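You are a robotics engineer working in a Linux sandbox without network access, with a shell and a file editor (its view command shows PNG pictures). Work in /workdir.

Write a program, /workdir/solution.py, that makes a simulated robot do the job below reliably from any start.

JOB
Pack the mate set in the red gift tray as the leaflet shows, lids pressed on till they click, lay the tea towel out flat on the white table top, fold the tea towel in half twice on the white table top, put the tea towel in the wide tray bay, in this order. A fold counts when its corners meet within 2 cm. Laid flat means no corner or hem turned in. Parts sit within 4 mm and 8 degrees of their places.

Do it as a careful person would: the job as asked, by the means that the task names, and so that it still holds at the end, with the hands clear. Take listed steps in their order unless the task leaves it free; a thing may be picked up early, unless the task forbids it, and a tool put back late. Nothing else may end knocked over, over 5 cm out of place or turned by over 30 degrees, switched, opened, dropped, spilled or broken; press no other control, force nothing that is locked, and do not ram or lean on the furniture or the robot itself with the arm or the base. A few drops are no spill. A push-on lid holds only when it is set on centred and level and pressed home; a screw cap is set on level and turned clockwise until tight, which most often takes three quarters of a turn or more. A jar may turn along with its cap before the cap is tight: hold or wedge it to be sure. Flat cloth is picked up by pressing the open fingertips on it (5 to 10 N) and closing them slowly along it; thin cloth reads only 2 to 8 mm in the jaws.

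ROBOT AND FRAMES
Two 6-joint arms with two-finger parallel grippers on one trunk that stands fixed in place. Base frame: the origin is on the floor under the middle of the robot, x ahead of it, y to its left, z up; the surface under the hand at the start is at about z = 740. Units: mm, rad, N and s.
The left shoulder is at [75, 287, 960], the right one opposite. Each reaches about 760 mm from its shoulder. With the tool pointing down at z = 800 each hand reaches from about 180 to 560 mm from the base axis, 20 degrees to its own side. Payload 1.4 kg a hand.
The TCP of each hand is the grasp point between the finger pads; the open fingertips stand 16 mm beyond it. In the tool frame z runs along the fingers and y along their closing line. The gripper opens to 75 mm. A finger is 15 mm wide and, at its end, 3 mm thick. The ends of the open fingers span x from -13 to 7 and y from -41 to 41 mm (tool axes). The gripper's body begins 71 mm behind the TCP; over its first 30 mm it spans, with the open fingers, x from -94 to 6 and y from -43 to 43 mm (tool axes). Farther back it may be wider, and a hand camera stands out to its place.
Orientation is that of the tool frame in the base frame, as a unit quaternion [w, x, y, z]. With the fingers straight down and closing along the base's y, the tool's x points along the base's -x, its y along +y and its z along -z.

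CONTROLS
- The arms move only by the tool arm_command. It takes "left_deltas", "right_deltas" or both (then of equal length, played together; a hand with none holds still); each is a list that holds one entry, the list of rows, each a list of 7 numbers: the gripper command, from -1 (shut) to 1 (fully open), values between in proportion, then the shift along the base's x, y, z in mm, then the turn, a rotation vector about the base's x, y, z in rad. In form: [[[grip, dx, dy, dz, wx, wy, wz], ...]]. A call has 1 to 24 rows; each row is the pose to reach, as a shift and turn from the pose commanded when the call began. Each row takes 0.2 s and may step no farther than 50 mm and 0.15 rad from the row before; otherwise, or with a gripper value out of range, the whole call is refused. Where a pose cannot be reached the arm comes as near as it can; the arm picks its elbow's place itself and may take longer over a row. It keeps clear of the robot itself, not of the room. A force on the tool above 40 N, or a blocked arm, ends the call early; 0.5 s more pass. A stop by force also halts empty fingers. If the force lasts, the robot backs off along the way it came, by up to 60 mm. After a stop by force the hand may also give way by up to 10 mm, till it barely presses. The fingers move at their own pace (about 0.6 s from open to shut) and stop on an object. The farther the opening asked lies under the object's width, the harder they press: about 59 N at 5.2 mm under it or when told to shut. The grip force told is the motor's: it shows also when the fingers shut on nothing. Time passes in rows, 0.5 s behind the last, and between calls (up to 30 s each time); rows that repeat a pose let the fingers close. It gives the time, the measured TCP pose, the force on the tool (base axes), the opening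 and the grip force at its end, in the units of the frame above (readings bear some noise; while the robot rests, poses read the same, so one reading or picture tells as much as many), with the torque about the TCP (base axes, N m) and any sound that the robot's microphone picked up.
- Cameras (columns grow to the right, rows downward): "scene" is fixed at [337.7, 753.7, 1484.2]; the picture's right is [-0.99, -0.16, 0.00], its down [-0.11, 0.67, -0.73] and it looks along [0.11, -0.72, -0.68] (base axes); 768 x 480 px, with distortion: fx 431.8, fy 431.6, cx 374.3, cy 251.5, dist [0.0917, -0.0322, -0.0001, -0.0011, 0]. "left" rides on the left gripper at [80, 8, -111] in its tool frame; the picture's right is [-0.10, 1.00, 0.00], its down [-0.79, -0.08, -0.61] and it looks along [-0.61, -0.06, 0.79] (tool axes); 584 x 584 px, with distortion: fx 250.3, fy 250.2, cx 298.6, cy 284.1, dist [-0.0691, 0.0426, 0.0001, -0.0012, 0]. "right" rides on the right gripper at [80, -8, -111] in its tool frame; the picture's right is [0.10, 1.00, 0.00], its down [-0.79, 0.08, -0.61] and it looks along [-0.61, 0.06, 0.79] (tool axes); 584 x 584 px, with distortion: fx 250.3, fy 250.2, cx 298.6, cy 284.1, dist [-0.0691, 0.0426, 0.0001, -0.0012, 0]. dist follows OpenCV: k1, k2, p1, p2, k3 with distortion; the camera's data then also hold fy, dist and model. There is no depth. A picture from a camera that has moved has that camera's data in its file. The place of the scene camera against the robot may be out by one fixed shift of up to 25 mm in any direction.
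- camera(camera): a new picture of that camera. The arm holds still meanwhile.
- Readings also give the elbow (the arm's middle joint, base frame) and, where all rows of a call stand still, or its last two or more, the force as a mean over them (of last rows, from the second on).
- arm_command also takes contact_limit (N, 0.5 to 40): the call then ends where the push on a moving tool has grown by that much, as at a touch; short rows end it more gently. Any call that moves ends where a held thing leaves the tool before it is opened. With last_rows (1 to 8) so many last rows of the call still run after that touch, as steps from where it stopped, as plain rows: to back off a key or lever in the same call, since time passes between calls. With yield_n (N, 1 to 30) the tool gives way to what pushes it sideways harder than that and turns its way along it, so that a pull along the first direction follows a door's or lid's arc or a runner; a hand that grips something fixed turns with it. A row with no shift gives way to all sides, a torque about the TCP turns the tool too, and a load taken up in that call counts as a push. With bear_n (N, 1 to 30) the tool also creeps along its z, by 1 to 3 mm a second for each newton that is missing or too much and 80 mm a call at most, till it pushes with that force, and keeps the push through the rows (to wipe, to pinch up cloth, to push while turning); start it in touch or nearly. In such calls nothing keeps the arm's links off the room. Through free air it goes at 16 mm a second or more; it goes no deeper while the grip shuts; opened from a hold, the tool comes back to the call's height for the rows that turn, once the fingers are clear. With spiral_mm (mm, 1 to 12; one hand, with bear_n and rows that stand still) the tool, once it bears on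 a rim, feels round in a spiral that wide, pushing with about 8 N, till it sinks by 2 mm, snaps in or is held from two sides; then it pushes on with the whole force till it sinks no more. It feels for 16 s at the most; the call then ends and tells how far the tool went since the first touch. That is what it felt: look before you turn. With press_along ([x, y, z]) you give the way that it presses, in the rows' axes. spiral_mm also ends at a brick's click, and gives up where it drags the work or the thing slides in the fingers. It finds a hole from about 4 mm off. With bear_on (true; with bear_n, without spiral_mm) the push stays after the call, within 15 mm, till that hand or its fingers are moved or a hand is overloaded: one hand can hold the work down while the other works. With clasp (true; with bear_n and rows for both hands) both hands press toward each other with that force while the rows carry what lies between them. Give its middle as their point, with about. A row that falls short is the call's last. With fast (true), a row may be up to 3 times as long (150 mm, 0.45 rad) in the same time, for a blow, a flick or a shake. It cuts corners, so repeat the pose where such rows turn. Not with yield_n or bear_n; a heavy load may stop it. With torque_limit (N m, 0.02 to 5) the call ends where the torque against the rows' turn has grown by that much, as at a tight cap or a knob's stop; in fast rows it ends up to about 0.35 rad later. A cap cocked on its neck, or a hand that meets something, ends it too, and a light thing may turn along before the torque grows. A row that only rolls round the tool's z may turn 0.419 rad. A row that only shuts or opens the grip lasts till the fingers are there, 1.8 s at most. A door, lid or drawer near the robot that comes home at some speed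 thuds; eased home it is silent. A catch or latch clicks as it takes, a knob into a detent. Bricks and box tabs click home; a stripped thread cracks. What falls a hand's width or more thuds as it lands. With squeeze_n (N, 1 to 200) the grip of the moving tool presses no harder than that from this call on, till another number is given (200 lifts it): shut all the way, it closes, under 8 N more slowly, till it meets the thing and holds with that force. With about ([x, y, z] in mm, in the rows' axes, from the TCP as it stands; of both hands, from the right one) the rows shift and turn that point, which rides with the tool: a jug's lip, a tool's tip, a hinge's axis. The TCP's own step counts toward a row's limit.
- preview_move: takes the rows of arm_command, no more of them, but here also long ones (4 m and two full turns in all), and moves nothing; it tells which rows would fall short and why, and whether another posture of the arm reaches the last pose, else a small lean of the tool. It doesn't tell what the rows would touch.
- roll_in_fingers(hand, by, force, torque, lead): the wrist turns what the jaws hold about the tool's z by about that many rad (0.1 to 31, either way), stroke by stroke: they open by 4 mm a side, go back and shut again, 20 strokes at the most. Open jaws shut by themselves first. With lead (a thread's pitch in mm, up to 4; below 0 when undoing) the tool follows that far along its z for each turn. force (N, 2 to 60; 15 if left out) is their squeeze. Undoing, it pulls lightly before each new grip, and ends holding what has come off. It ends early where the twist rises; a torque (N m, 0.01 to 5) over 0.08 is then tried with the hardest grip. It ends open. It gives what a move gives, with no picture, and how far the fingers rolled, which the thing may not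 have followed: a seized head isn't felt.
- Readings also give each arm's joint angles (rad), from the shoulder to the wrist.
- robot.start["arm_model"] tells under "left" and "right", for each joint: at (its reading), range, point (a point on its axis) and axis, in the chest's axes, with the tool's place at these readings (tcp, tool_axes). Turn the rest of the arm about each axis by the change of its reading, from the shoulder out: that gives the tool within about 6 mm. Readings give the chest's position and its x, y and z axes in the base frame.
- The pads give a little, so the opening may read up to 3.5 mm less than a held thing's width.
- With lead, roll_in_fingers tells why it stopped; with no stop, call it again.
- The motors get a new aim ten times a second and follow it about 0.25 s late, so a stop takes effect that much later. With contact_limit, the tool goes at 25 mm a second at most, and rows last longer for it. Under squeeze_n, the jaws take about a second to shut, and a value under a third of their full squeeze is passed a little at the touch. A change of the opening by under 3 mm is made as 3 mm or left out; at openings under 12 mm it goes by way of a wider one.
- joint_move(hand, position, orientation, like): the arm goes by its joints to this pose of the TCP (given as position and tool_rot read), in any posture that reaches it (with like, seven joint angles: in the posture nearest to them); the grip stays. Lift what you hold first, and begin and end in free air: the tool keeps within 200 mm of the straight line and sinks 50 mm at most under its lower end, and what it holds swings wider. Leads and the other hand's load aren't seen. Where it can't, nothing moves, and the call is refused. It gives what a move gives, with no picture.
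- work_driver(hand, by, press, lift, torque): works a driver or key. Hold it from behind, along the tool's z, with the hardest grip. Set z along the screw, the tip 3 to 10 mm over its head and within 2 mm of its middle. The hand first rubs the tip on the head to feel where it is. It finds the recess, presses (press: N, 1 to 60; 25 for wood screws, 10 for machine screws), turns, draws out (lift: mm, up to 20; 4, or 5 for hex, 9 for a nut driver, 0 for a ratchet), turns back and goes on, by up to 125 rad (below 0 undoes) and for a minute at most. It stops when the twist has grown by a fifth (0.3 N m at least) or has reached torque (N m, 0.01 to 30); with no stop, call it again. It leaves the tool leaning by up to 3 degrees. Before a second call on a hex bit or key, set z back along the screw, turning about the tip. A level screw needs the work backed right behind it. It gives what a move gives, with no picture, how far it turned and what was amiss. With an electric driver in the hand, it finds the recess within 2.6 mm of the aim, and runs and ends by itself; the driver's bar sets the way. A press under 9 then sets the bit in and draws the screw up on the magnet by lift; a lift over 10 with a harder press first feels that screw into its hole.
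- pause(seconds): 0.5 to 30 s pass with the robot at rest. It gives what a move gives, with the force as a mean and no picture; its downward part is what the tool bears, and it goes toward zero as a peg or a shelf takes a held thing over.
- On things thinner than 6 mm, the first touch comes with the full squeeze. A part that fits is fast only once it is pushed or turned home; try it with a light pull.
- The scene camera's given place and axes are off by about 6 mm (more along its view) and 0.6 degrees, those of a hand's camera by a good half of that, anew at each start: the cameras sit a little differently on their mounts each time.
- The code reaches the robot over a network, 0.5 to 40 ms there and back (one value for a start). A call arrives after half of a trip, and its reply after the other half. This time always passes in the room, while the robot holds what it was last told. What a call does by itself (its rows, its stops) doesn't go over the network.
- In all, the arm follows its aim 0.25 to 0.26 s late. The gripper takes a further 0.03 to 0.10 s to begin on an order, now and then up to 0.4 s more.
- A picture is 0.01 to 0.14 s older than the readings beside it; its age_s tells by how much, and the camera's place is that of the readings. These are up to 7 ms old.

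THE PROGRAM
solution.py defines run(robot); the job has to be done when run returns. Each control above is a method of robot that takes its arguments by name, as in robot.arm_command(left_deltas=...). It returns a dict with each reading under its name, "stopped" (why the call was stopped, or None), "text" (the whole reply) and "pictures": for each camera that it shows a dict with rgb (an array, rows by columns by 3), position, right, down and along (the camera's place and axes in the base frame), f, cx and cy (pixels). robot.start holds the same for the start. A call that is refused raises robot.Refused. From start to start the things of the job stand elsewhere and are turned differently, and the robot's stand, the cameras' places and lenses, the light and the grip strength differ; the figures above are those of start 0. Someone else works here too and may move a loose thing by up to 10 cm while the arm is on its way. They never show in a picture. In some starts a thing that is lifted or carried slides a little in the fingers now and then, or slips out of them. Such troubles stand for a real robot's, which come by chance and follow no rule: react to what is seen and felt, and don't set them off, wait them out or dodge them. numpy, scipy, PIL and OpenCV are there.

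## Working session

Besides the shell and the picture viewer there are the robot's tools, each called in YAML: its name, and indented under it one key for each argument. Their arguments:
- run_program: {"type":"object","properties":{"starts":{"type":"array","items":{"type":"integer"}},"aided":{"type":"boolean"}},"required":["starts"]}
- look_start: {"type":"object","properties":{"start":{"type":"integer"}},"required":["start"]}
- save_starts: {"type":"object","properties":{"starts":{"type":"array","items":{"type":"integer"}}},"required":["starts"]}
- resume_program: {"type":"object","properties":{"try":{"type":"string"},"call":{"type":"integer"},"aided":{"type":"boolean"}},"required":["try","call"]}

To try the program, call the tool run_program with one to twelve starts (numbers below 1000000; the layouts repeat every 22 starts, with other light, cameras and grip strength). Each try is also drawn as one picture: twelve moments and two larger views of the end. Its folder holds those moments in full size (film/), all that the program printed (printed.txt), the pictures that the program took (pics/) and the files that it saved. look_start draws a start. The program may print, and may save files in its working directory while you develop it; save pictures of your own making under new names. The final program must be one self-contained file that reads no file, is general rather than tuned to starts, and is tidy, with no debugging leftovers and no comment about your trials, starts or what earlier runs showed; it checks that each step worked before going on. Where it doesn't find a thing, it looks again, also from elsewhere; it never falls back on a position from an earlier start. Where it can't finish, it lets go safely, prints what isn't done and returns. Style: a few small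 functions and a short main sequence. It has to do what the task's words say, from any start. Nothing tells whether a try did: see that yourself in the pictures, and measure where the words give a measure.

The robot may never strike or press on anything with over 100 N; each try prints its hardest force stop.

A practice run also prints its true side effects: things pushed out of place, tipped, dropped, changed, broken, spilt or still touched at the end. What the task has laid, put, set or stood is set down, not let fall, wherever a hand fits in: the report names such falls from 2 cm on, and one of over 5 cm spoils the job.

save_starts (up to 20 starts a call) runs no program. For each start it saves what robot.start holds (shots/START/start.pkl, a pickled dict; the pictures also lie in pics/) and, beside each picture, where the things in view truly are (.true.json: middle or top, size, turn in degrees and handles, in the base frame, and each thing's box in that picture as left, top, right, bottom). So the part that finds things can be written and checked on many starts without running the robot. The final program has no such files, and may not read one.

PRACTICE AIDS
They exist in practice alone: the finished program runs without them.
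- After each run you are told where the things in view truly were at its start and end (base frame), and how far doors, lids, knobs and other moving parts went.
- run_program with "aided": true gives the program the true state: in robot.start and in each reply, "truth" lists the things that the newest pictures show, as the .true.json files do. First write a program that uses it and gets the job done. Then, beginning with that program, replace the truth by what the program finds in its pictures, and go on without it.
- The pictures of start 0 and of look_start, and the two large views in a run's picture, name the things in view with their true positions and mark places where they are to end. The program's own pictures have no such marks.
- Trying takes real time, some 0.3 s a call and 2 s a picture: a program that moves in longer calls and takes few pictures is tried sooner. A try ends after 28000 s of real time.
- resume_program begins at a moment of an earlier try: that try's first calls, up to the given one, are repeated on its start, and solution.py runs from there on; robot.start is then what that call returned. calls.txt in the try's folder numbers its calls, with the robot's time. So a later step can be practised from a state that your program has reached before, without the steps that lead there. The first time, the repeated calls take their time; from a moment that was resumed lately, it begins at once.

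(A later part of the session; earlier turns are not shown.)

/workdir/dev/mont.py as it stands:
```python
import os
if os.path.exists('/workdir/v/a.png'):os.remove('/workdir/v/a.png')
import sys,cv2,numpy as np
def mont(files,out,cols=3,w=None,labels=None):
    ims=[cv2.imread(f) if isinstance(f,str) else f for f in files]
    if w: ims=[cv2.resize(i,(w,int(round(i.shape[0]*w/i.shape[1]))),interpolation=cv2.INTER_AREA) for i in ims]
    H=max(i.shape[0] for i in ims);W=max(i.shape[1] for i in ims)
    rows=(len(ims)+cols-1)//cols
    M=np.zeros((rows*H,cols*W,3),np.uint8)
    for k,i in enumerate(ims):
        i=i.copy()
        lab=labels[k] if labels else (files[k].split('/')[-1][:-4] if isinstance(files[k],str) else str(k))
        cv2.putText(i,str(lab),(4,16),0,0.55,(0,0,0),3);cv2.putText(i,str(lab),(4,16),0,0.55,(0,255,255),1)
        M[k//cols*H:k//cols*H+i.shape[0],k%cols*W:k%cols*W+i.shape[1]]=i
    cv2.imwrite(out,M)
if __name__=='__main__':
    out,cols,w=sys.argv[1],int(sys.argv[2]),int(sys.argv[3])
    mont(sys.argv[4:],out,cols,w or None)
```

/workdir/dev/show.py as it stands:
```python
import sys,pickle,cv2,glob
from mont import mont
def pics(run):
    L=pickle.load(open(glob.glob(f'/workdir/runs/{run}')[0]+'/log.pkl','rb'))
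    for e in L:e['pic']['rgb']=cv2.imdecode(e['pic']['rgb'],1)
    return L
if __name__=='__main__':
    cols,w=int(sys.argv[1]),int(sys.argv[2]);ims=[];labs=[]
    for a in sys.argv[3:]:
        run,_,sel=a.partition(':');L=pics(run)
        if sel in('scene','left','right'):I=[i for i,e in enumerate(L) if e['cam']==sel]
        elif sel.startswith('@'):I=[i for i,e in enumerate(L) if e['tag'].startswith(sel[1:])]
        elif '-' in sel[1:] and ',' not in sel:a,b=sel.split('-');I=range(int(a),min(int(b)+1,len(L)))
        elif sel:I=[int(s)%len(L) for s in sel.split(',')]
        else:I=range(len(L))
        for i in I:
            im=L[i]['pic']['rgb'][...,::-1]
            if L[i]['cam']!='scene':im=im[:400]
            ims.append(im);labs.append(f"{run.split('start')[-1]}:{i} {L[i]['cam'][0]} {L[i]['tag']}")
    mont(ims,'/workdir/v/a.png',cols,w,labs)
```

View /workdir/v/a.png

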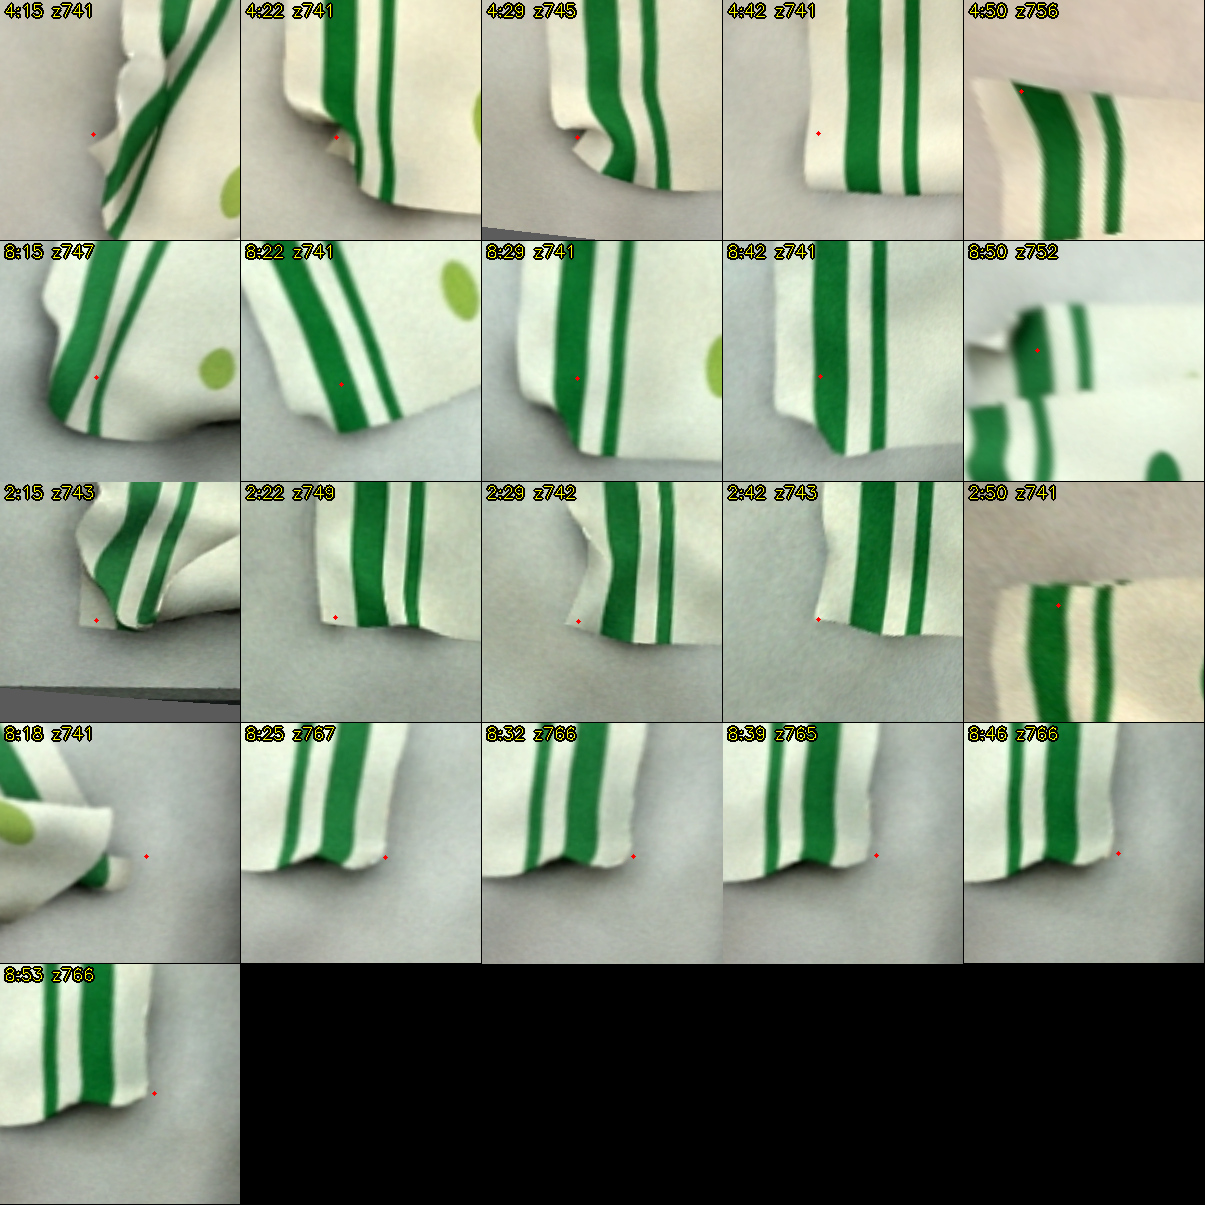

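```bash
cd /workdir/dev && python3 show.py 6 320 018_start2:50-54 018_start2:56,57,60,62,63,65 018_start8:50-54 018_start8:56,57,60,62,63,65 018_start4:51,52; for s in 2 8; do grep -E "^(MID[23]|RESULT|floor|held)" -A0 ../runs/018_start$s/log.txt | grep -v "^--" | tail -19 | cut -c1-130 | tr '\n' ';'; echo; done; grep -B7 "^MID2" ../runs/018_start4/log.txt | cut -c1-220
```

```text
floor [np.float64(1.5)];held [(1.8, 32.3)];floor [np.float64(-2.2)];held [(1.8, 22.2)];floor [np.float64(0.8), np.float64(-2.6)];held [(2.4, 12.8), (2.0, 7.6)];RESULT fold1 [0. 8. 0.] [14.  8.  2.] [-11. 475.  -4.] [  3. 475.  -2.] 764.0;floor [np.float64(3.9)];held [(2.2, 11.8)];MID2 140 0 8 [313.6 161.9 746. ] 2.2;floor [np.float64(4.3)];held [(2.2, 29.7)];MID2 85 0 8 [368.6 161.7 746. ] 2.2;RESULT hang [[  32.    36.5   16.2];RESULT laid [[  28.5   14.8   -1.2];RESULT fold2 [ 55. -86.  -5.] [ -8. 121.   2.] [33. 13. -2.] [-30. 220.   5.] 797.0;MID3 S 0.0 0.1;RESULT pinched [[  28.2   16.    -1.8];RESULT bay [ 55. -85.  -5.] [ -8. 121.   2.] [33. 14. -2.] [-30. 220.   5.] 797.0 [ 94.7 412.   -2.2];
floor [np.float64(3.1)];held [(2.6, 8.4)];floor [np.float64(-1.8)];held [(1.9, 36.7)];floor [np.float64(2.6), np.float64(-1.4)];held [(2.6, 14.5), (2.2, 11.7)];RESULT fold1 [-26.  42.  -9.] [-5. 28. 19.] [-29. 462. -17.] [ -8. 448.  11.] 765.0;floor [np.float64(5.9)];held [(2.2, 20.4)];MID2 140 35 8 [295.  103.1 746. ] 2.2;floor [np.float64(6.0)];held [(3.2, 12.6)];MID2 85 35 8 [349.8 107.2 746. ] 3.2;RESULT hang [[ 17.5  16.5   5.8];RESULT laid [[  1.   10.5  15.8];RESULT fold2 [ 4. 13.  5.] [ -2. -34.   0.] [ 2. 31. 29.] [ -4. -16.  24.] 779.0;MID3 S 5.1 8.0;RESULT pinched [[  0.5   5.2  13.8];RESULT bay [ 0. 18. -7.] [50. 26.  0.] [-65. -24.  12.] [-15. -16.  19.] 794.0 [-104.3   15.     8.8];
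  t376.9 r733 r n6 [316.1 218.7 756.1] e [ 7.1 -2.3 82.9] [2.2 3.9 1.3] F [ 0.4 -0.8  0.6] op 51.6  
    >> ["right hand out of reach, approached as far as the arm can: row 1 (row 1: the arm would meet the robot's body; "]
floor [np.float64(84.3)]
  t377.6 r733 r n13 [316.1 218.7 838.3] e [ 7.2 -3.  -1.5] [1.8 3.7 1. ] F [-1.1 -3.6 -0.2] op 45.6 {'squeeze_n': 10} 
    >> ["right hand out of reach, approached as far as the arm can: row 1 (row 1: the arm would meet the robot's body; "]
  t380.3 r735 r n5 [316.1 218.7 850.3] e [ 56.8  36.2 107.5] [ 13.7 -15.6  -4.7] F [ 0.3 -2.2 -2. ] op 11.8  
held [(11.8, 0.2)]
MID2 120 0 14 [326.4 219.8 746. ] 11.8
```

View /workdir/v/a.png

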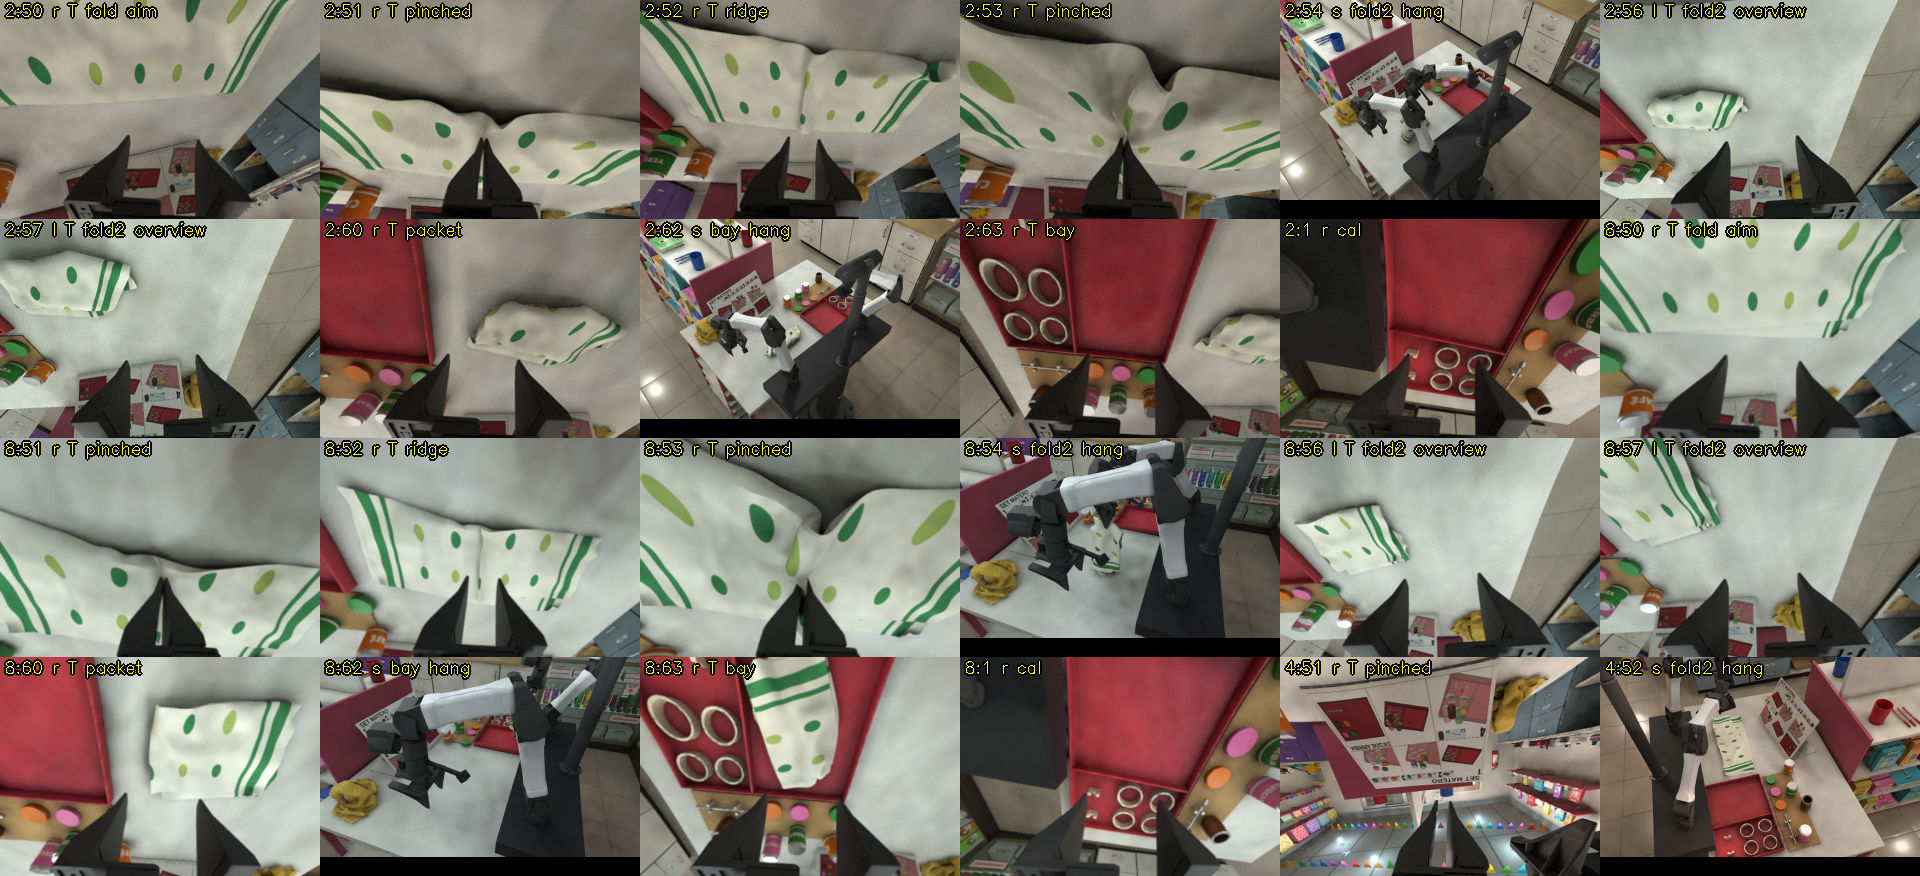

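```bash
cd /workdir; wc -l src/*.py; cat src/core.py
```

```text
   288 src/core.py
    56 src/debug.py
    36 src/fold.py
   262 src/hands.py
   210 src/hands_old.py
   318 src/pack.py
   130 src/parts.py
    16 src/state.py
    89 src/towel.py
   127 src/tray.py
   138 src/vision.py
    52 src/x1.py
    67 src/x10.py
    70 src/x2.py
    18 src/x3.py
    14 src/x4.py
    67 src/x5.py
    65 src/x6.py
    43 src/x7.py
    46 src/x8.py
    29 src/x9.py
  2141 total
"""Packs the mate set in the gift tray, then spreads, folds and packs the tea towel."""
from itertools import product

import cv2
import numpy as np
from scipy.cluster.hierarchy import fclusterdata
from scipy.interpolate import CubicSpline
from scipy.ndimage import map_coordinates
from scipy.optimize import least_squares
from scipy.spatial.distance import cdist, pdist
from scipy.spatial.transform import Rotation

TABLE = 740.0
UP = np.array([0.0, 0.0, 1.0])
DOWN = np.diag([-1.0, 1.0, -1.0])


class Trouble(Exception):
    """A step could not be done."""


# ---------------------------------------------------------------- geometry

def turn(rotvec):
    return cv2.Rodrigues(np.asarray(rotvec, float))[0]


def turn_vector(matrix):
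    return Rotation.from_matrix(matrix).as_rotvec()


def about(axis, angle):
    return turn(np.eye(3)[axis] * angle)


def unit(v):
    v = np.asarray(v, float)
    return v / (np.linalg.norm(v, axis=-1, keepdims=True) + 1e-9)


def length(v):
    return np.linalg.norm(v, axis=-1)


def at(point, z):
    return np.array([point[0], point[1], z], float)


def heading(v):
    return np.degrees(np.arctan2(v[1], v[0]))


def toward(degrees):
    return np.array([np.cos(np.radians(degrees)), np.sin(np.radians(degrees)), 0.0])


def wrap(degrees, period=360):
    return (degrees + period / 2) % period - period / 2


def placed(pose, points):
    """Points of a thing's own frame, for the thing at this pose. A pose is a point and a frame."""
    return pose[0] + np.asarray(points, float) @ pose[1].T


def joined(first, second):
    return placed(first, second[0]), first[1] @ second[1]


def undone(pose):
    return -pose[0] @ pose[1], pose[1].T


def camera_pose(picture):
    left, _, right = np.linalg.svd(np.transpose([picture["right"], picture["down"], picture["along"]]))
    return np.array(picture["position"], float), left @ right


def facing(yaw, tilt=0.0):
    """Fingers down, camera looking toward `yaw`, fingertips swung forward by `tilt` degrees."""
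    return about(2, np.radians(yaw)) @ about(1, -np.radians(tilt)) @ DOWN


# ---------------------------------------------------------------- arms

JOINT_LOW = np.array([-2.4, -1.35, 0.62, -1.45, -1.4, -1.96])
JOINT_HIGH = np.array([2.4, 1.95, 2.75, 1.45, 1.4, 1.96])
STIFFNESS = np.array([50.0, 75, 80, 10, 5, 5]) * 1000  # N mm per rad
LEANS = sorted(product(range(-50, 100, 2), range(-90, 91, 10)), key=lambda pair: abs(pair[0]) + 2.5 * abs(pair[1]))
HAND_BALLS = np.array([(x, side * y, z, radius) for side in (1, -1) for x, y, z, radius in (
    (4, 35, 12, 4), (-4, 35, 12, 4), (2, 37, -3, 4), (-14, 37, -3, 4), (0, 40, -22, 7), (-26, 40, -22, 7),
    (-4, 46, -42, 10), (-38, 46, -42, 10), (-10, 30, -84, 17), (-45, 30, -84, 17), (-80, 30, -84, 17),
    (-20, 50, -115, 25), (-70, 50, -115, 25), (80, 14, -120, 28), (35, 0, -125, 25), (60, 0, -70, 6), (42, 0, -35, 6))])


def forward(q):
    """Pose of the TCP, from the foot of the arm, at the joint angles q."""
    frame = about(2, q[0])
    point = frame @ [20, 0, 0]
    for angle, link in ((q[1], [0, 0, 264]), (q[2] - np.pi / 2, [245, 0, 60]), (q[3] - np.pi / 2, [0, 0, -74])):
        frame = frame @ about(1, angle)
        point = point + frame @ link
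    frame = frame @ about(0, q[4]) @ about(2, -q[5])
    return point + frame @ [-44, 0, -166], frame @ DOWN


def inverse(point, frame):
    """Joint angles for a pose of the TCP; beyond its reach the arm is taken as stretched."""
    wrist = point - frame @ [44, 0, 166]
    swing = np.arctan2(wrist[1], wrist[0])
    local = about(2, -swing) @ frame
    pitch = np.arctan2(local[0, 2], -local[2, 2])
    out = np.hypot(wrist[0], wrist[1]) - 20 - 74 * np.sin(pitch)
    up = wrist[2] + 74 * np.cos(pitch)
    upper, fore = 264, np.hypot(245, 60)
    bend = np.arccos(np.clip((out ** 2 + up ** 2 - upper ** 2 - fore ** 2) / (2 * upper * fore), -1, 1))
    shoulder = np.arctan2(out, up) - np.arctan2(fore * np.sin(bend), upper + fore * np.cos(bend))
    elbow = bend + np.arctan2(60, 245)
    return np.array([swing, shoulder, elbow, np.pi - pitch - shoulder - elbow,
                     np.arcsin(np.clip(local[1, 2], -1, 1)), np.arctan2(local[1, 0], local[1, 1])])


def friction(q):
    """How far each joint stays behind its command."""
    return np.radians([0.22, max(0.52, 0.0018 * (length(forward(q)[0][:2]) - 40)), 0.48, 0.43, 0.33, 0.33])


def give(q):
    """How far each joint gives way to a push of 1 N from below."""
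    return np.array([forward(q + step)[0][2] - forward(q)[0][2] for step in np.eye(6) * 0.001]) * 1000 / STIFFNESS


def off_base(pose):
    """How far the hand stays from the robot's base plate, which overhangs the table."""
    x, y, z = placed(pose, HAND_BALLS[:, :3]).T
    return (length(np.maximum(np.c_[x - 163, np.abs(y) - 475, np.abs(z - 877) - 42], 0)) - HAND_BALLS[:, 3]).min()


class Arm:
    """One arm. Its poses are true ones: the readings, corrected by what its camera has seen."""

    def __init__(self, robot, name):
        self.robot, self.name = robot, name
        self.side = 1 if name == "left" else -1
        self.foot = np.array([60.0, 300.0 * self.side, 960.0])
        self.errors = np.zeros(12)  # joint offsets, shift of the foot, turn of the camera
        self.lens_shift = np.zeros(3)
        self.white = np.full(3, 190.0)
        self.lag = self.lead = self.strain = np.zeros(6)
        self.read(robot.start)
        self.gap = self.opening
        self.mount = joined(undone(self.pose()), camera_pose(robot.start["pictures"][name]))

    def read(self, reply):
        w, x, y, z = reply[self.name + "_tool_rot"]
        self.q = inverse(reply[self.name + "_position"] - self.foot, Rotation.from_quat([x, y, z, w]).as_matrix())
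        self.opening, self.grip = reply[self.name + "_opening"], reply[self.name + "_grasp_force"]
        self.force = np.array(reply[self.name + "_wrist_force"], float)

    def pose(self, q=None, errors=None):
        errors = self.errors if errors is None else errors
        point, frame = forward((self.q if q is None else q) + errors[:6])
        return point + self.foot + errors[6:9], frame

    def eye(self, q=None, errors=None):
        """The true pose of the hand's camera."""
        errors = self.errors if errors is None else errors
        return joined(self.pose(q, errors), (self.mount[0] + self.lens_shift, self.mount[1] @ turn(errors[9:])))

    @property
    def point(self):
        return self.pose()[0]

    @property
    def frame(self):
        return self.pose()[1]

    def joints(self, point, frame):
        return inverse(point - self.foot - self.errors[6:9], frame) - self.errors[:6]

    def reaches(self, point, frame, margin=0.0):
        q = self.joints(point, frame)
        return bool(np.all(q > JOINT_LOW + margin) and np.all(q < JOINT_HIGH - margin))

    def bearing(self, point):
        return heading(np.asarray(point)[:2] - self.foot[:2])

    def leaned(self, point, frame):
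        """The frame, swung outward or inward, and turned if need be, just far enough for the arm to reach the point."""
        axis = toward(self.bearing(point) - 90)
        for lean, spin in LEANS:
            swung = turn(axis * np.radians(lean)) @ about(2, np.radians(spin)) @ frame
            if self.reaches(point, swung) and off_base((point, swung)) > 0:
                return swung
        raise Trouble(f"the {self.name} hand cannot reach {np.round(point)}")

    def commands(self, poses, pushes):
        """Joint angles to command for these true poses and downward pushes, each joint led by its friction."""
        q, lag, result = self.q + self.strain, self.lag - self.strain, []
        for pose, push in zip(poses, pushes):
            goal = self.joints(*pose)
            self.strain = -push * give(goal) if push else np.zeros(6)
            lag = np.clip(lag + 8 * (goal + self.strain - q), -friction(goal), friction(goal))
            q = goal + self.strain
            result.append(q + lag)
        self.lead = lag
        return result

    def follow(self, reply, command, touching):
        """Takes in a reply and keeps track of how far the command leads each joint."""
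        self.read(reply)
        self.lag, band = command - self.q, friction(self.q)
        if reply["stopped"] or not touching:
            self.lag = np.where(np.abs(self.lead) > 0.95 * band, self.lead, np.clip(self.lag, -band, band))
            self.strain = np.zeros(6)


def between(start, end, share):
    """The pose that lies this share of the way from one pose to another."""
    return (start[0] + (end[0] - start[0]) * share,
            turn(turn_vector(end[1] @ start[1].T) * share) @ start[1])


def in_rows(paths, step):
    """Cuts paths of equally many poses into rows that are no longer than `step`."""
    here = {arm: arm.pose() for arm in paths}
    rows = {arm: [] for arm in paths}
    for index in range(len(next(iter(paths.values())))):
        count = max(max(length(path[index][0] - here[arm][0]) / step,
                        length(turn_vector(path[index][1] @ here[arm][1].T)) / 0.1) for arm, path in paths.items())
        count = max(1, int(np.ceil(count)))
        for arm, path in paths.items():
            for k in range(1, count + 1):
                point, frame = between(here[arm], path[index], k / count)
                rows[arm].append((point, frame if arm.reaches(point, frame, -0.05) else arm.leaned(point, frame)))
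            here[arm] = path[index]
    return rows


def play(rows, gaps=None, pushes=None, **options):
    """Sends rows of true poses, optionally with finger gaps and downward pushes, in as many calls as it takes."""
    count = len(next(iter(rows.values())))
    touching, pushes = pushes is not None, np.zeros(count) + (0 if pushes is None else pushes)
    for first in range(0, count, 24):
        deltas, last = {}, {}
        for arm, poses in rows.items():
            origin = previous = forward(arm.q + arm.lag)
            deltas[arm.name + "_deltas"] = [lines := []]
            for k, command in enumerate(arm.commands(poses[first:first + 24], pushes[first:])):
                pose = forward(command)
                size = max(length(pose[0] - previous[0]) / 49, length(turn_vector(pose[1] @ previous[1].T)) / 0.145)
                previous = pose = between(previous, pose, 1 / max(size, 1))
                arm.gap = gaps[arm][first + k] if gaps and arm in gaps else arm.gap
                lines.append([float(v) for v in (np.clip(arm.gap / 37.5 - 1, -1, 1), *(pose[0] - origin[0]),
                                                 *turn_vector(pose[1] @ origin[1].T))])
            last[arm] = inverse(*previous)
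        reply = arm.robot.arm_command(**deltas, **options)
        for arm in rows:
            arm.follow(reply, last[arm], touching)
        note(reply, rows, first, options)  #D
        if reply["stopped"]:
            break
    return reply


def travel(paths, step=35.0, within=8.0, **options):
    """Moves one or both hands along their paths, and makes up for a miss at the end."""
    for _ in range(4):
        reply = play({arm: rows + rows[-1:] for arm, rows in in_rows(paths, step).items()}, **options)
        paths = {arm: path[-1:] for arm, path in paths.items()}
        if reply["stopped"] or all(length(arm.point - path[0][0]) < within for arm, path in paths.items()):
            break
    return reply


def move(arm, point, frame=None, **options):
    return travel({arm: [(np.asarray(point, float), arm.frame if frame is None else frame)]}, **options)


def fingers(gaps, rows=3, **options):
    """Takes the fingers of one or both hands to these gaps while the hands hold still."""
    return play({arm: [arm.pose()] * (rows + 1) for arm in gaps},
                {arm: [*np.linspace(arm.gap, gap, rows + 1)[1:], gap] for arm, gap in gaps.items()}, **options)


def ease(*arms):
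    """Takes the push off hands that press on something."""
    return play({arm: [arm.pose()] * 4 for arm in arms}, pushes=0)
```

```bash
cd /workdir; cat src/towel.py src/hands.py src/fold.py
```

```text
# ---------------------------------------------------------------- seeing the towel

TOWEL = np.array([460.0, 345.0])
CLOTH = TABLE + 2
GREEN = (-1, 2, -1)
STRIPES = (18.6, 34.6), (46.0, 53.0)
DOTS = np.array([(x, y, 0) for x in np.linspace(101.5, 358.5, 5) for y in np.linspace(48, 297, 4)])
DOT_RADII = np.array([8.2, 15.8, 0])


def greens(view):
    mask = (view.tint(GREEN) > 0.42) & (view.g - view.r > -0.03) & (view.g - view.b > 0.12) & (view.g > -1.9)
    return cv2.medianBlur(np.uint8(mask), 3) & view.free


def green_points(view):
    """Points of the towel's stripes and dots, as they lie on the table."""
    pixels = pixels_of(greens(view))
    points = view.ground(pixels, CLOTH) if len(pixels) else np.zeros((0, 3))
    points = points[(np.abs(points[:, :2] - [390, 100]) < [270, 560]).all(1)]
    if len(points) < 30:
        return points[:0]
    points = points[::1 + len(points) // 1000]
    groups = fclusterdata(points, 85, "distance")
    return points[groups == np.bincount(groups).argmax()]


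def corner_outline(view, eye):
    """A corner's own x runs along the long edge and its y along the short one."""
    curves = [DOTS[0] + circle(0, 1, 0, 340, 16) * DOT_RADII]
    for low, high in STRIPES:
        curves += [line([low, 70, 0], [low, 5, 0], 9), line([low + 2.5, 0, 0], [high - 2.5, 0, 0], 3), line([high, 5, 0], [high, 70, 0], 9)]
    layer = view.tint(GREEN)
    return [(points if eye[2] > 0 else points[::-1], layer) for points in curves]


def dots_in(view, height=CLOTH):
    """The middle of each dot in the picture, with the heading of its short axis."""
    count, labels = cv2.connectedComponents(greens(view))
    for label in range(1, count):
        points = view.ground(pixels_of(labels == label), height)
        if len(points) > 15:
            sizes, axes = np.linalg.eigh(np.cov(points[:, :2].T))
            if np.all(np.abs(2 * np.sqrt(np.abs(sizes)) - DOT_RADII[:2]) < [4, 6]):
                yield points.mean(0), heading(axes[:, 0])


def by_dots(view, pose, spot, height=CLOTH):
    """A corner's pose, corrected so that the dots near this spot of the towel lie where they are seen; or None."""
    seen = np.array([middle for middle, _ in dots_in(view, height)]).reshape(-1, 3)
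    seen = seen[(cdist(seen, placed(pose, DOTS)).min(1) < 28) & (length(seen - placed(pose, spot)) < 165)]
    if len(seen) < 2:
        return None
    expected = placed(pose, DOTS[cdist(seen, placed(pose, DOTS)).argmin(1)])
    first, second = (points - points.mean(0) for points in (expected, seen))
    swing = about(2, np.arctan2(np.cross(first, second)[:, 2].sum(), (first * second).sum()))
    say('dots', len(seen), seen.mean(0) - expected.mean(0), length(first @ swing.T - second).max().round(1))  #D
    return seen.mean(0) + swing @ (pose[0] - expected.mean(0)), swing @ pose[1]


def corners_in(view, stacked=False):
    """The poses of the corners that lie open. In a stack, stripes of a lower layer may show beyond a corner."""
    green, found = greens(view), []
    stripe, hem = line([26.6, 8, 0], [26.6, 70, 0], 8), line([23, 7, 0], [30, 7, 0], 3)
    beyond = np.array([[x, -y - 24 * stacked, 0] for x in range(6, 47, 5) for y in (8, 15)])

    def covered(pose, points, mask=green):
        return sample(mask, view.project(placed(pose, points)), 0).mean()

    for (middle, yaw), swing, flip in product(dots_in(view), (0, 180), (0, np.pi)):
        frame = about(2, np.radians(yaw + swing)) @ about(0, flip)
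        guess = middle - frame @ DOTS[0], frame
        if covered(guess, stripe) > 0.3 and covered(guess, beyond) < 0.5:
            scale = 250 / length(guess[0] - view.eye[0])
            pose, share = fit([view], corner_outline, guess, [6, 6, 4, 3, 3, 5], (round(9 * scale), round(1 + 3 * scale), 2))
            SCORE.append((pose[0], round(share, 2), covered(pose, stripe), round(covered(pose, beyond, view.free - green), 2)))  #D
            if (share > 0.68 and covered(pose, stripe) > 0.7 and covered(pose, hem) > 0.6
                    and covered(pose, beyond, view.free - green) > 0.9):
                frame = about(2, np.radians(heading(pose[1][:, 0]))) @ about(0, np.pi * (pose[1][2, 2] < 0))
                found.append((view.ground(view.project(pose[0]), CLOTH + 3 * stacked)[0], frame))
    return found


def corner_near(corners, point, reach):
    """The corner nearest to a point, or None if there is none within reach."""
    apart = [length((pose[0] - point)[:2]) for pose in corners]
    return corners[np.argmin(apart)] if corners and min(apart) < reach else None


# ---------------------------------------------------------------- handling cloth

def tip_at(point, frame):
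    """The hand's pose with its fingertips at this point."""
    return point - frame @ [7 * np.clip(-12 * frame[2, 0], -1, 1), 0, 16], frame


def tips(arm):
    return 2 * arm.point - tip_at(arm.point, arm.frame)[0]


def yaw_of(frame):
    return wrap(heading(frame[:, 1]) - 90)


def pinch_pose(arm, point, yaw, leeway=10):
    """The point, or else the nearest that can be reached, with a steep frame near this yaw that has level fingertips."""
    best = np.clip((point[0] - 480) / 4, 0, 16) * np.cos(np.radians(yaw))
    options = sorted(product(range(-leeway, leeway + 1, 10), range(-36, 61, 4)), key=lambda pair: abs(pair[0]) + abs(pair[1] - best))
    for shift in range(0, 80, 8):
        spot = point + shift * unit(at([390, point[1]], point[2]) - point)
        for swing, tilt in options:
            poses = [tip_at(at(spot, TABLE + z), facing(yaw + swing, tilt)) for z in (0, 60)]
            if all(arm.reaches(*pose, 0.04) and off_base(pose) > 0 for pose in poses):
                return spot, poses[0][1]
    raise Trouble(f"the {arm.name} hand cannot reach the towel")


def sweep(paths, frames, step=30.0, within=12.0):
    """Takes the fingertips along these points; the hands lean away from the given frames only as reach demands."""
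    def pose(arm, point):
        return tip_at(point, arm.leaned(tip_at(point, frames[arm])[0], frames[arm]))

    return travel({arm: [pose(arm, np.array(point, float)) for point in points] for arm, points in paths.items()}, step, within)


def towel_view(bench, arm, pose):
    """A picture from this pose of the open hand, without the packed half of the tray."""
    arm.gap = 75
    move(arm, pose[0], arm.leaned(*pose), step=45, within=25)
    view = View(arm)
    view.hide(placed(bench.tray, [(x, y, z) for x in (-150, 150) for y in (-212, -40) for z in (0, 100)]))
    hide_board(view)  #D
    return view


def look_down(bench, arm, point, frame, height=165):
    """A close picture of a place on the table, from a hand that stands much as it will when it grips there."""
    return towel_view(bench, arm, (at(point, CLOTH) - frame @ [35, 0, height], frame))


def pinch(spots, gap, push=7):
    """Presses the open fingertips on the cloth, closes them along it and lifts a little. Tells whether they hold it."""
    def rows(heights):
        return {arm: [tip_at(at(point, floor[arm] + z), frame) for z in heights] for arm, (point, frame) in spots.items()}

    floor = {arm: TABLE for arm in spots}
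    for arm in spots:
        arm.gap = gap
    travel(rows([80, 25]), 40, 4)
    play(rows([16, 8, 3, 2, 2, 2]), pushes=[0, 0, 0, 2, 4, 5])
    floor = {arm: tips(arm)[2] for arm in spots}
    say('floor', [round(z - TABLE, 1) for z in floor.values()])  #D
    for _ in range(3):
        gaps = [step for step in range(70, 12, -5) if step < min(arm.opening for arm in spots) - 3] + [V['shut']] * 6
        if not play(rows([0] * len(gaps)), {arm: gaps for arm in spots}, push, squeeze_n=V['squeeze'])["stopped"]:
            break
    play(rows([0, 0, 6, 12, 12]), pushes=[3, 0, 0, 0, 0])
    say('held', [(arm.opening, arm.grip) for arm in spots])  #D
    return has_cloth(*spots)


def has_cloth(*arms):
    return all(arm.gap < 9 and arm.opening > 0.7 and arm.grip > 1.5 for arm in arms)


def raise_hands(arms):
    """Draws the hands up from the table, round the robot's base plate."""
    sweep({arm: [np.maximum(tips(arm) + z * UP, [x, -1000, 0]) for x, z in ((215, 35), (262, 70), (280, 130))] for arm in arms},
          {arm: arm.frame for arm in arms}, 25, 40)


def release(arms, gap=50):
    """Opens the fingers just over the table and draws them up out of the cloth."""
    frames = {arm: facing(yaw_of(arm.frame)) for arm in arms}
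    if any(tips(arm)[2] > TABLE + 45 for arm in arms):
        sweep({arm: [at(tips(arm), TABLE + 20)] for arm in arms}, frames)
    fingers({arm: max(gap, arm.gap) for arm in arms})
    raise_hands(arms)


def park(arm):
    move(arm, np.array([350, 430 * arm.side, 980.0]), facing(0, 5), step=45, within=50)


def overview(bench, stacked=False):
    """The open corners and the green points of the towel, from four pictures of the left hand."""
    park(bench.right)
    corners, green = [], []
    for x, y in ((280, 400), (390, 400), (370, 110), (270, 90)):
        view = towel_view(bench, bench.left, (np.array([x, bench.right_edge + y, 1020]), facing(0, 6)))
        corners += [(length(pose[0] - view.eye[0]), pose) for pose in corners_in(view, stacked)]
        green.append(green_points(view))
    distinct = []
    for _, pose in sorted(corners, key=lambda entry: entry[0]):
        distinct += [] if corner_near(distinct, pose[0], 30) else [pose]
    say('corners', [c[0][:2].round() for c in distinct])  #D
    return distinct, np.vstack(green)


# ---------------------------------------------------------------- laying the towel out

CORNER_GRIP = np.array([29.0, 12.0, 0.0])
NEAR_EDGE = 222.0


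def flat_corners(corners):
    """Near right, near left, far right and far left corner, if the towel lies flat in front of the robot; else None."""
    for first in corners:
        places = placed(first, [[0, 0, 0], [TOWEL[0], 0, 0], [0, TOWEL[1], 0], [*TOWEL, 0]])
        four = [corner_near(corners, place, 70) for place in places]
        if first[1][1, 0] > 0.95 and first[1][0, 1] > 0 and all(four):
            misses = pdist([pose[0][:2] for pose in four]) - pdist(places)
            say('flat misses', misses)  #D
            if np.abs(misses).max() < 20:
                return four
    return None


def extremes(points):
    return points[list(np.unravel_index(cdist(points, points).argmax(), (len(points),) * 2))]


def ends_to_lift(corners, green, last):
    """The ends of what is most likely a long edge, rather far from the x at which the hands last let go."""
    options = [(500, extremes(green))]
    for pose in corners:
        ends = placed(pose, [[20, 0, 0], [TOWEL[0] - 20, 0, 0]])
        if other := corner_near(corners, ends[1], 90):
            ends[1], doubt = placed(other, [20, 0, 0]), 0
        else:
            nearest = green[length(green - placed(pose, [TOWEL[0] + 20, -30, 0])).argmin()]
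            ends[1], doubt = nearest, 50 + 0.6 * length(nearest - ends[1])
        options.append((doubt - 0.4 * abs(ends[:, 0].mean() - last), ends))
    return sorted(min(options, key=lambda option: option[0])[1], key=lambda end: end @ toward(60))


def take_end(bench, arm, end, along, inward=None):
    """Pinches the corner, or else the outermost stripes, at one end of an edge. Returns the yaw for holding it, or None."""
    inward = along if inward is None else inward
    for attempt in range(3):
        yaw = heading(-along * arm.side) - 90
        view = look_down(bench, arm, end + 25 * inward, pinch_pose(arm, end + 15 * inward, yaw, 90)[1])
        green = green_points(view)
        corner = corner_near(corners_in(view), end, 60)
        if corner and corner[1][:, 0] @ along > 0.7:
            yaw, gap = heading(-corner[1][:, 0] * arm.side) - 90, 40 + 5 * attempt
            point = placed(corner, CORNER_GRIP + [4 * attempt, 3 * attempt, 0])
        elif len(green):
            outermost, gap = green[length(green - end + 60 * inward).argmin()], 46 + 6 * attempt
            point = green[length(green - outermost) < 38].mean(0) + 9 * attempt * inward
        else:
            return None
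        point, frame = pinch_pose(arm, point, yaw, 90)
        say('take_end', arm.name, bool(corner), point, round(yaw), round(yaw_of(frame)), gap)  #D
        if pinch({arm: (point, frame)}, gap):
            return float(np.clip(wrap(yaw_of(frame) - yaw), -90, 90))
        release([arm])
    return None


def stretch(bench, frames):
    """Lifts the towel and draws the hands apart until it is taut. Returns the y of each hand, or None after a slip."""
    left, right = bench.left, bench.right
    start, span = bench.right_edge + 45, length(tips(left) - tips(right))
    raise_hands(frames)
    for wanted in np.arange(max(span - 25, 270), 580, 20):
        sweep({right: [[400, start, 960]], left: [[400, start + wanted, 960]]}, frames, within=40)
        span = tips(left)[1] - tips(right)[1]
        say('stretch', round(wanted), round(span))  #D
        if not has_cloth(left, right):
            return None
        if 9 < wanted - span < 40:
            break
    return {right: start, left: start + span - 6}


def draw(sides, frames, way, step=25):
    """Takes both hands side by side along a way of (x, height over the table)."""
    sweep({arm: [[x, y, TABLE + z] for x, z in way] for arm, y in sides.items()}, frames, step)


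def smooth_out(arms):
    """Opens the fingers along the cloth, so that the outer ones draw the pinched corners flat."""
    starts = {arm: (tips(arm), arm.frame) for arm in arms}
    play({arm: [tip_at(at(point, TABLE + z), frame) for z in (5, 2, 2, 2)] for arm, (point, frame) in starts.items()}, pushes=[0, 1, 2, 2])
    gaps = np.linspace(12, 56, 6)
    play({arm: [tip_at(tips(arm) + [0, arm.side * gap / 2, 0], arm.frame) for gap in gaps] for arm in arms}, {arm: gaps for arm in arms}, 2)
    ease(*arms)


def lay_out(bench, yaws, away):
    """Lets the towel hang from both hands and draws it down onto the table, away from the robot or toward it."""
    frames = {arm: facing(yaw, 16 * away * np.cos(np.radians(yaw))) for arm, yaw in yaws.items()}
    if sides := stretch(bench, frames):
        along_hem = sides[bench.left] - sides[bench.right] < TOWEL[0]
        if away:
            end = NEAR_EDGE + TOWEL[1] - (10 if along_hem else 50)
            draw(sides, frames, [(300, 340), (228, 365), (228, 365)])
            draw(sides, frames, [(248, 325), (end - 32, 50), (end, 10)])
        else:
            end = NEAR_EDGE + (10 if along_hem else 40)
            draw(sides, frames, [(430, 370), (595, 360), (595, 360)])
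            draw(sides, frames, [(570, 315), (end + 70, 75)])
            draw(sides, {arm: pinch_pose(arm, at([end, sides[arm]], CLOTH), yaw)[1] for arm, yaw in yaws.items()}, [(end + 25, 35), (end, 10)])
        scene('lay')  #D
        if along_hem and all(abs(yaw) < 35 for yaw in yaws.values()):
            smooth_out(list(frames))
    release(list(frames))


def take_heap(bench, green):
    """Takes a heap by its near end and by the stripes on its flank. Returns the yaws for holding it."""
    near, far = sorted(extremes(green), key=lambda end: end[0])
    along = unit(far - near)
    across = np.cross(UP, along)
    yaws = {bench.right: take_end(bench, bench.right, near + 180 * along - 90 * across, -along, across)}
    if yaws[bench.right] is not None:
        sweep({bench.right: [tips(bench.right) + [0, -20, 25], at(tips(bench.right) + [10, -100, 0], TABLE + 60)]}, {bench.right: facing(60, 10)})
        yaws[bench.left] = take_end(bench, bench.left, near, along)
    return yaws


def spread(bench):
    """Lifts and lays the towel until it lies flat. Returns its corners."""
    left, right = bench.left, bench.right
    last = NEAR_EDGE
    for attempt in range(V['lays'] + 1):
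        TAG[0] = 'T overview'  #D
        corners, green = overview(bench)
        if four := true_flat(bench, attempt == V['lays']):
            return four
        if attempt == V['lays']: break  #D
        if len(green) < 30:
            raise Trouble("the towel is not to be seen")
        park(left)
        TAG[0] = 'T end'  #D
        if pdist(green).max() < 380:
            yaws, away = take_heap(bench, green), False
        else:
            first, second = ends_to_lift(corners, green, last)
            yaws, away = {right: take_end(bench, right, first, unit(second - first))}, np.cross(second - first, green.mean(0) - first)[2] > 0
            if yaws[right] is not None:
                yaws[left] = take_end(bench, left, second, unit(first - second))
        if None in yaws.values():
            release([right])
        else:
            lay_out(bench, yaws, away)
            last = NEAR_EDGE + TOWEL[1] * away
    raise Trouble("the towel does not lie flat")


# ---------------------------------------------------------------- folding the towel

def along_hem(first, second):
    """The pose of a corner, turned so that its long edge points at the other corner."""
    swing = heading(second[0] - first[0]) - heading(first[1][:, 0])
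    return first[0], about(2, np.radians(swing)) @ first[1]


def aim(bench, arm, corner, spot, yaw, look, height=CLOTH):
    """Where and how a hand is to pinch a spot of the towel, after a close look at the dots round it."""
    point = placed(corner, look)
    TAG[0] = 'T fold aim'  #D
    corner = by_dots(look_down(bench, arm, point, pinch_pose(arm, point, yaw)[1]), corner, spot, height) or corner
    return pinch_pose(arm, placed(corner, spot), yaw + wrap(heading(corner[1][:, 0]), 90))


def first_fold(bench, four):
    """Lifts the towel by the middles of its short edges and draws it down, doubled, toward the robot."""
    left, right = bench.left, bench.right
    middle = TOWEL[1] / 2 + 3
    park(left)
    spots = {arm: aim(bench, arm, along_hem(*two), [15, middle, 0], 90, [inset, middle, 0])
             for arm, two, inset in ((right, four[:2], 95), (left, four[1::-1], 45))}
    say('MID', [s[0] for s in spots.values()])  #D
    if pinch(spots, 44):
        TAG[0] = 'T pinched'; View(left); View(right)  #D
        sides, frames = {arm: tips(arm)[1] for arm in spots}, {arm: facing(90) for arm in spots}
        x = (tips(left)[0] + tips(right)[0]) / 2
        draw(sides, frames, [(x, 90), (x, 195), (500, 195), (500, 195)], 20)
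        scene('fold1 hang')  #D
        draw(sides, frames, [(485, 165), (310, 35), (285, 10)], 20)
        fingers({arm: 50 for arm in spots})
        draw(sides, frames, [(270, 25)])
    release([left, right])
```

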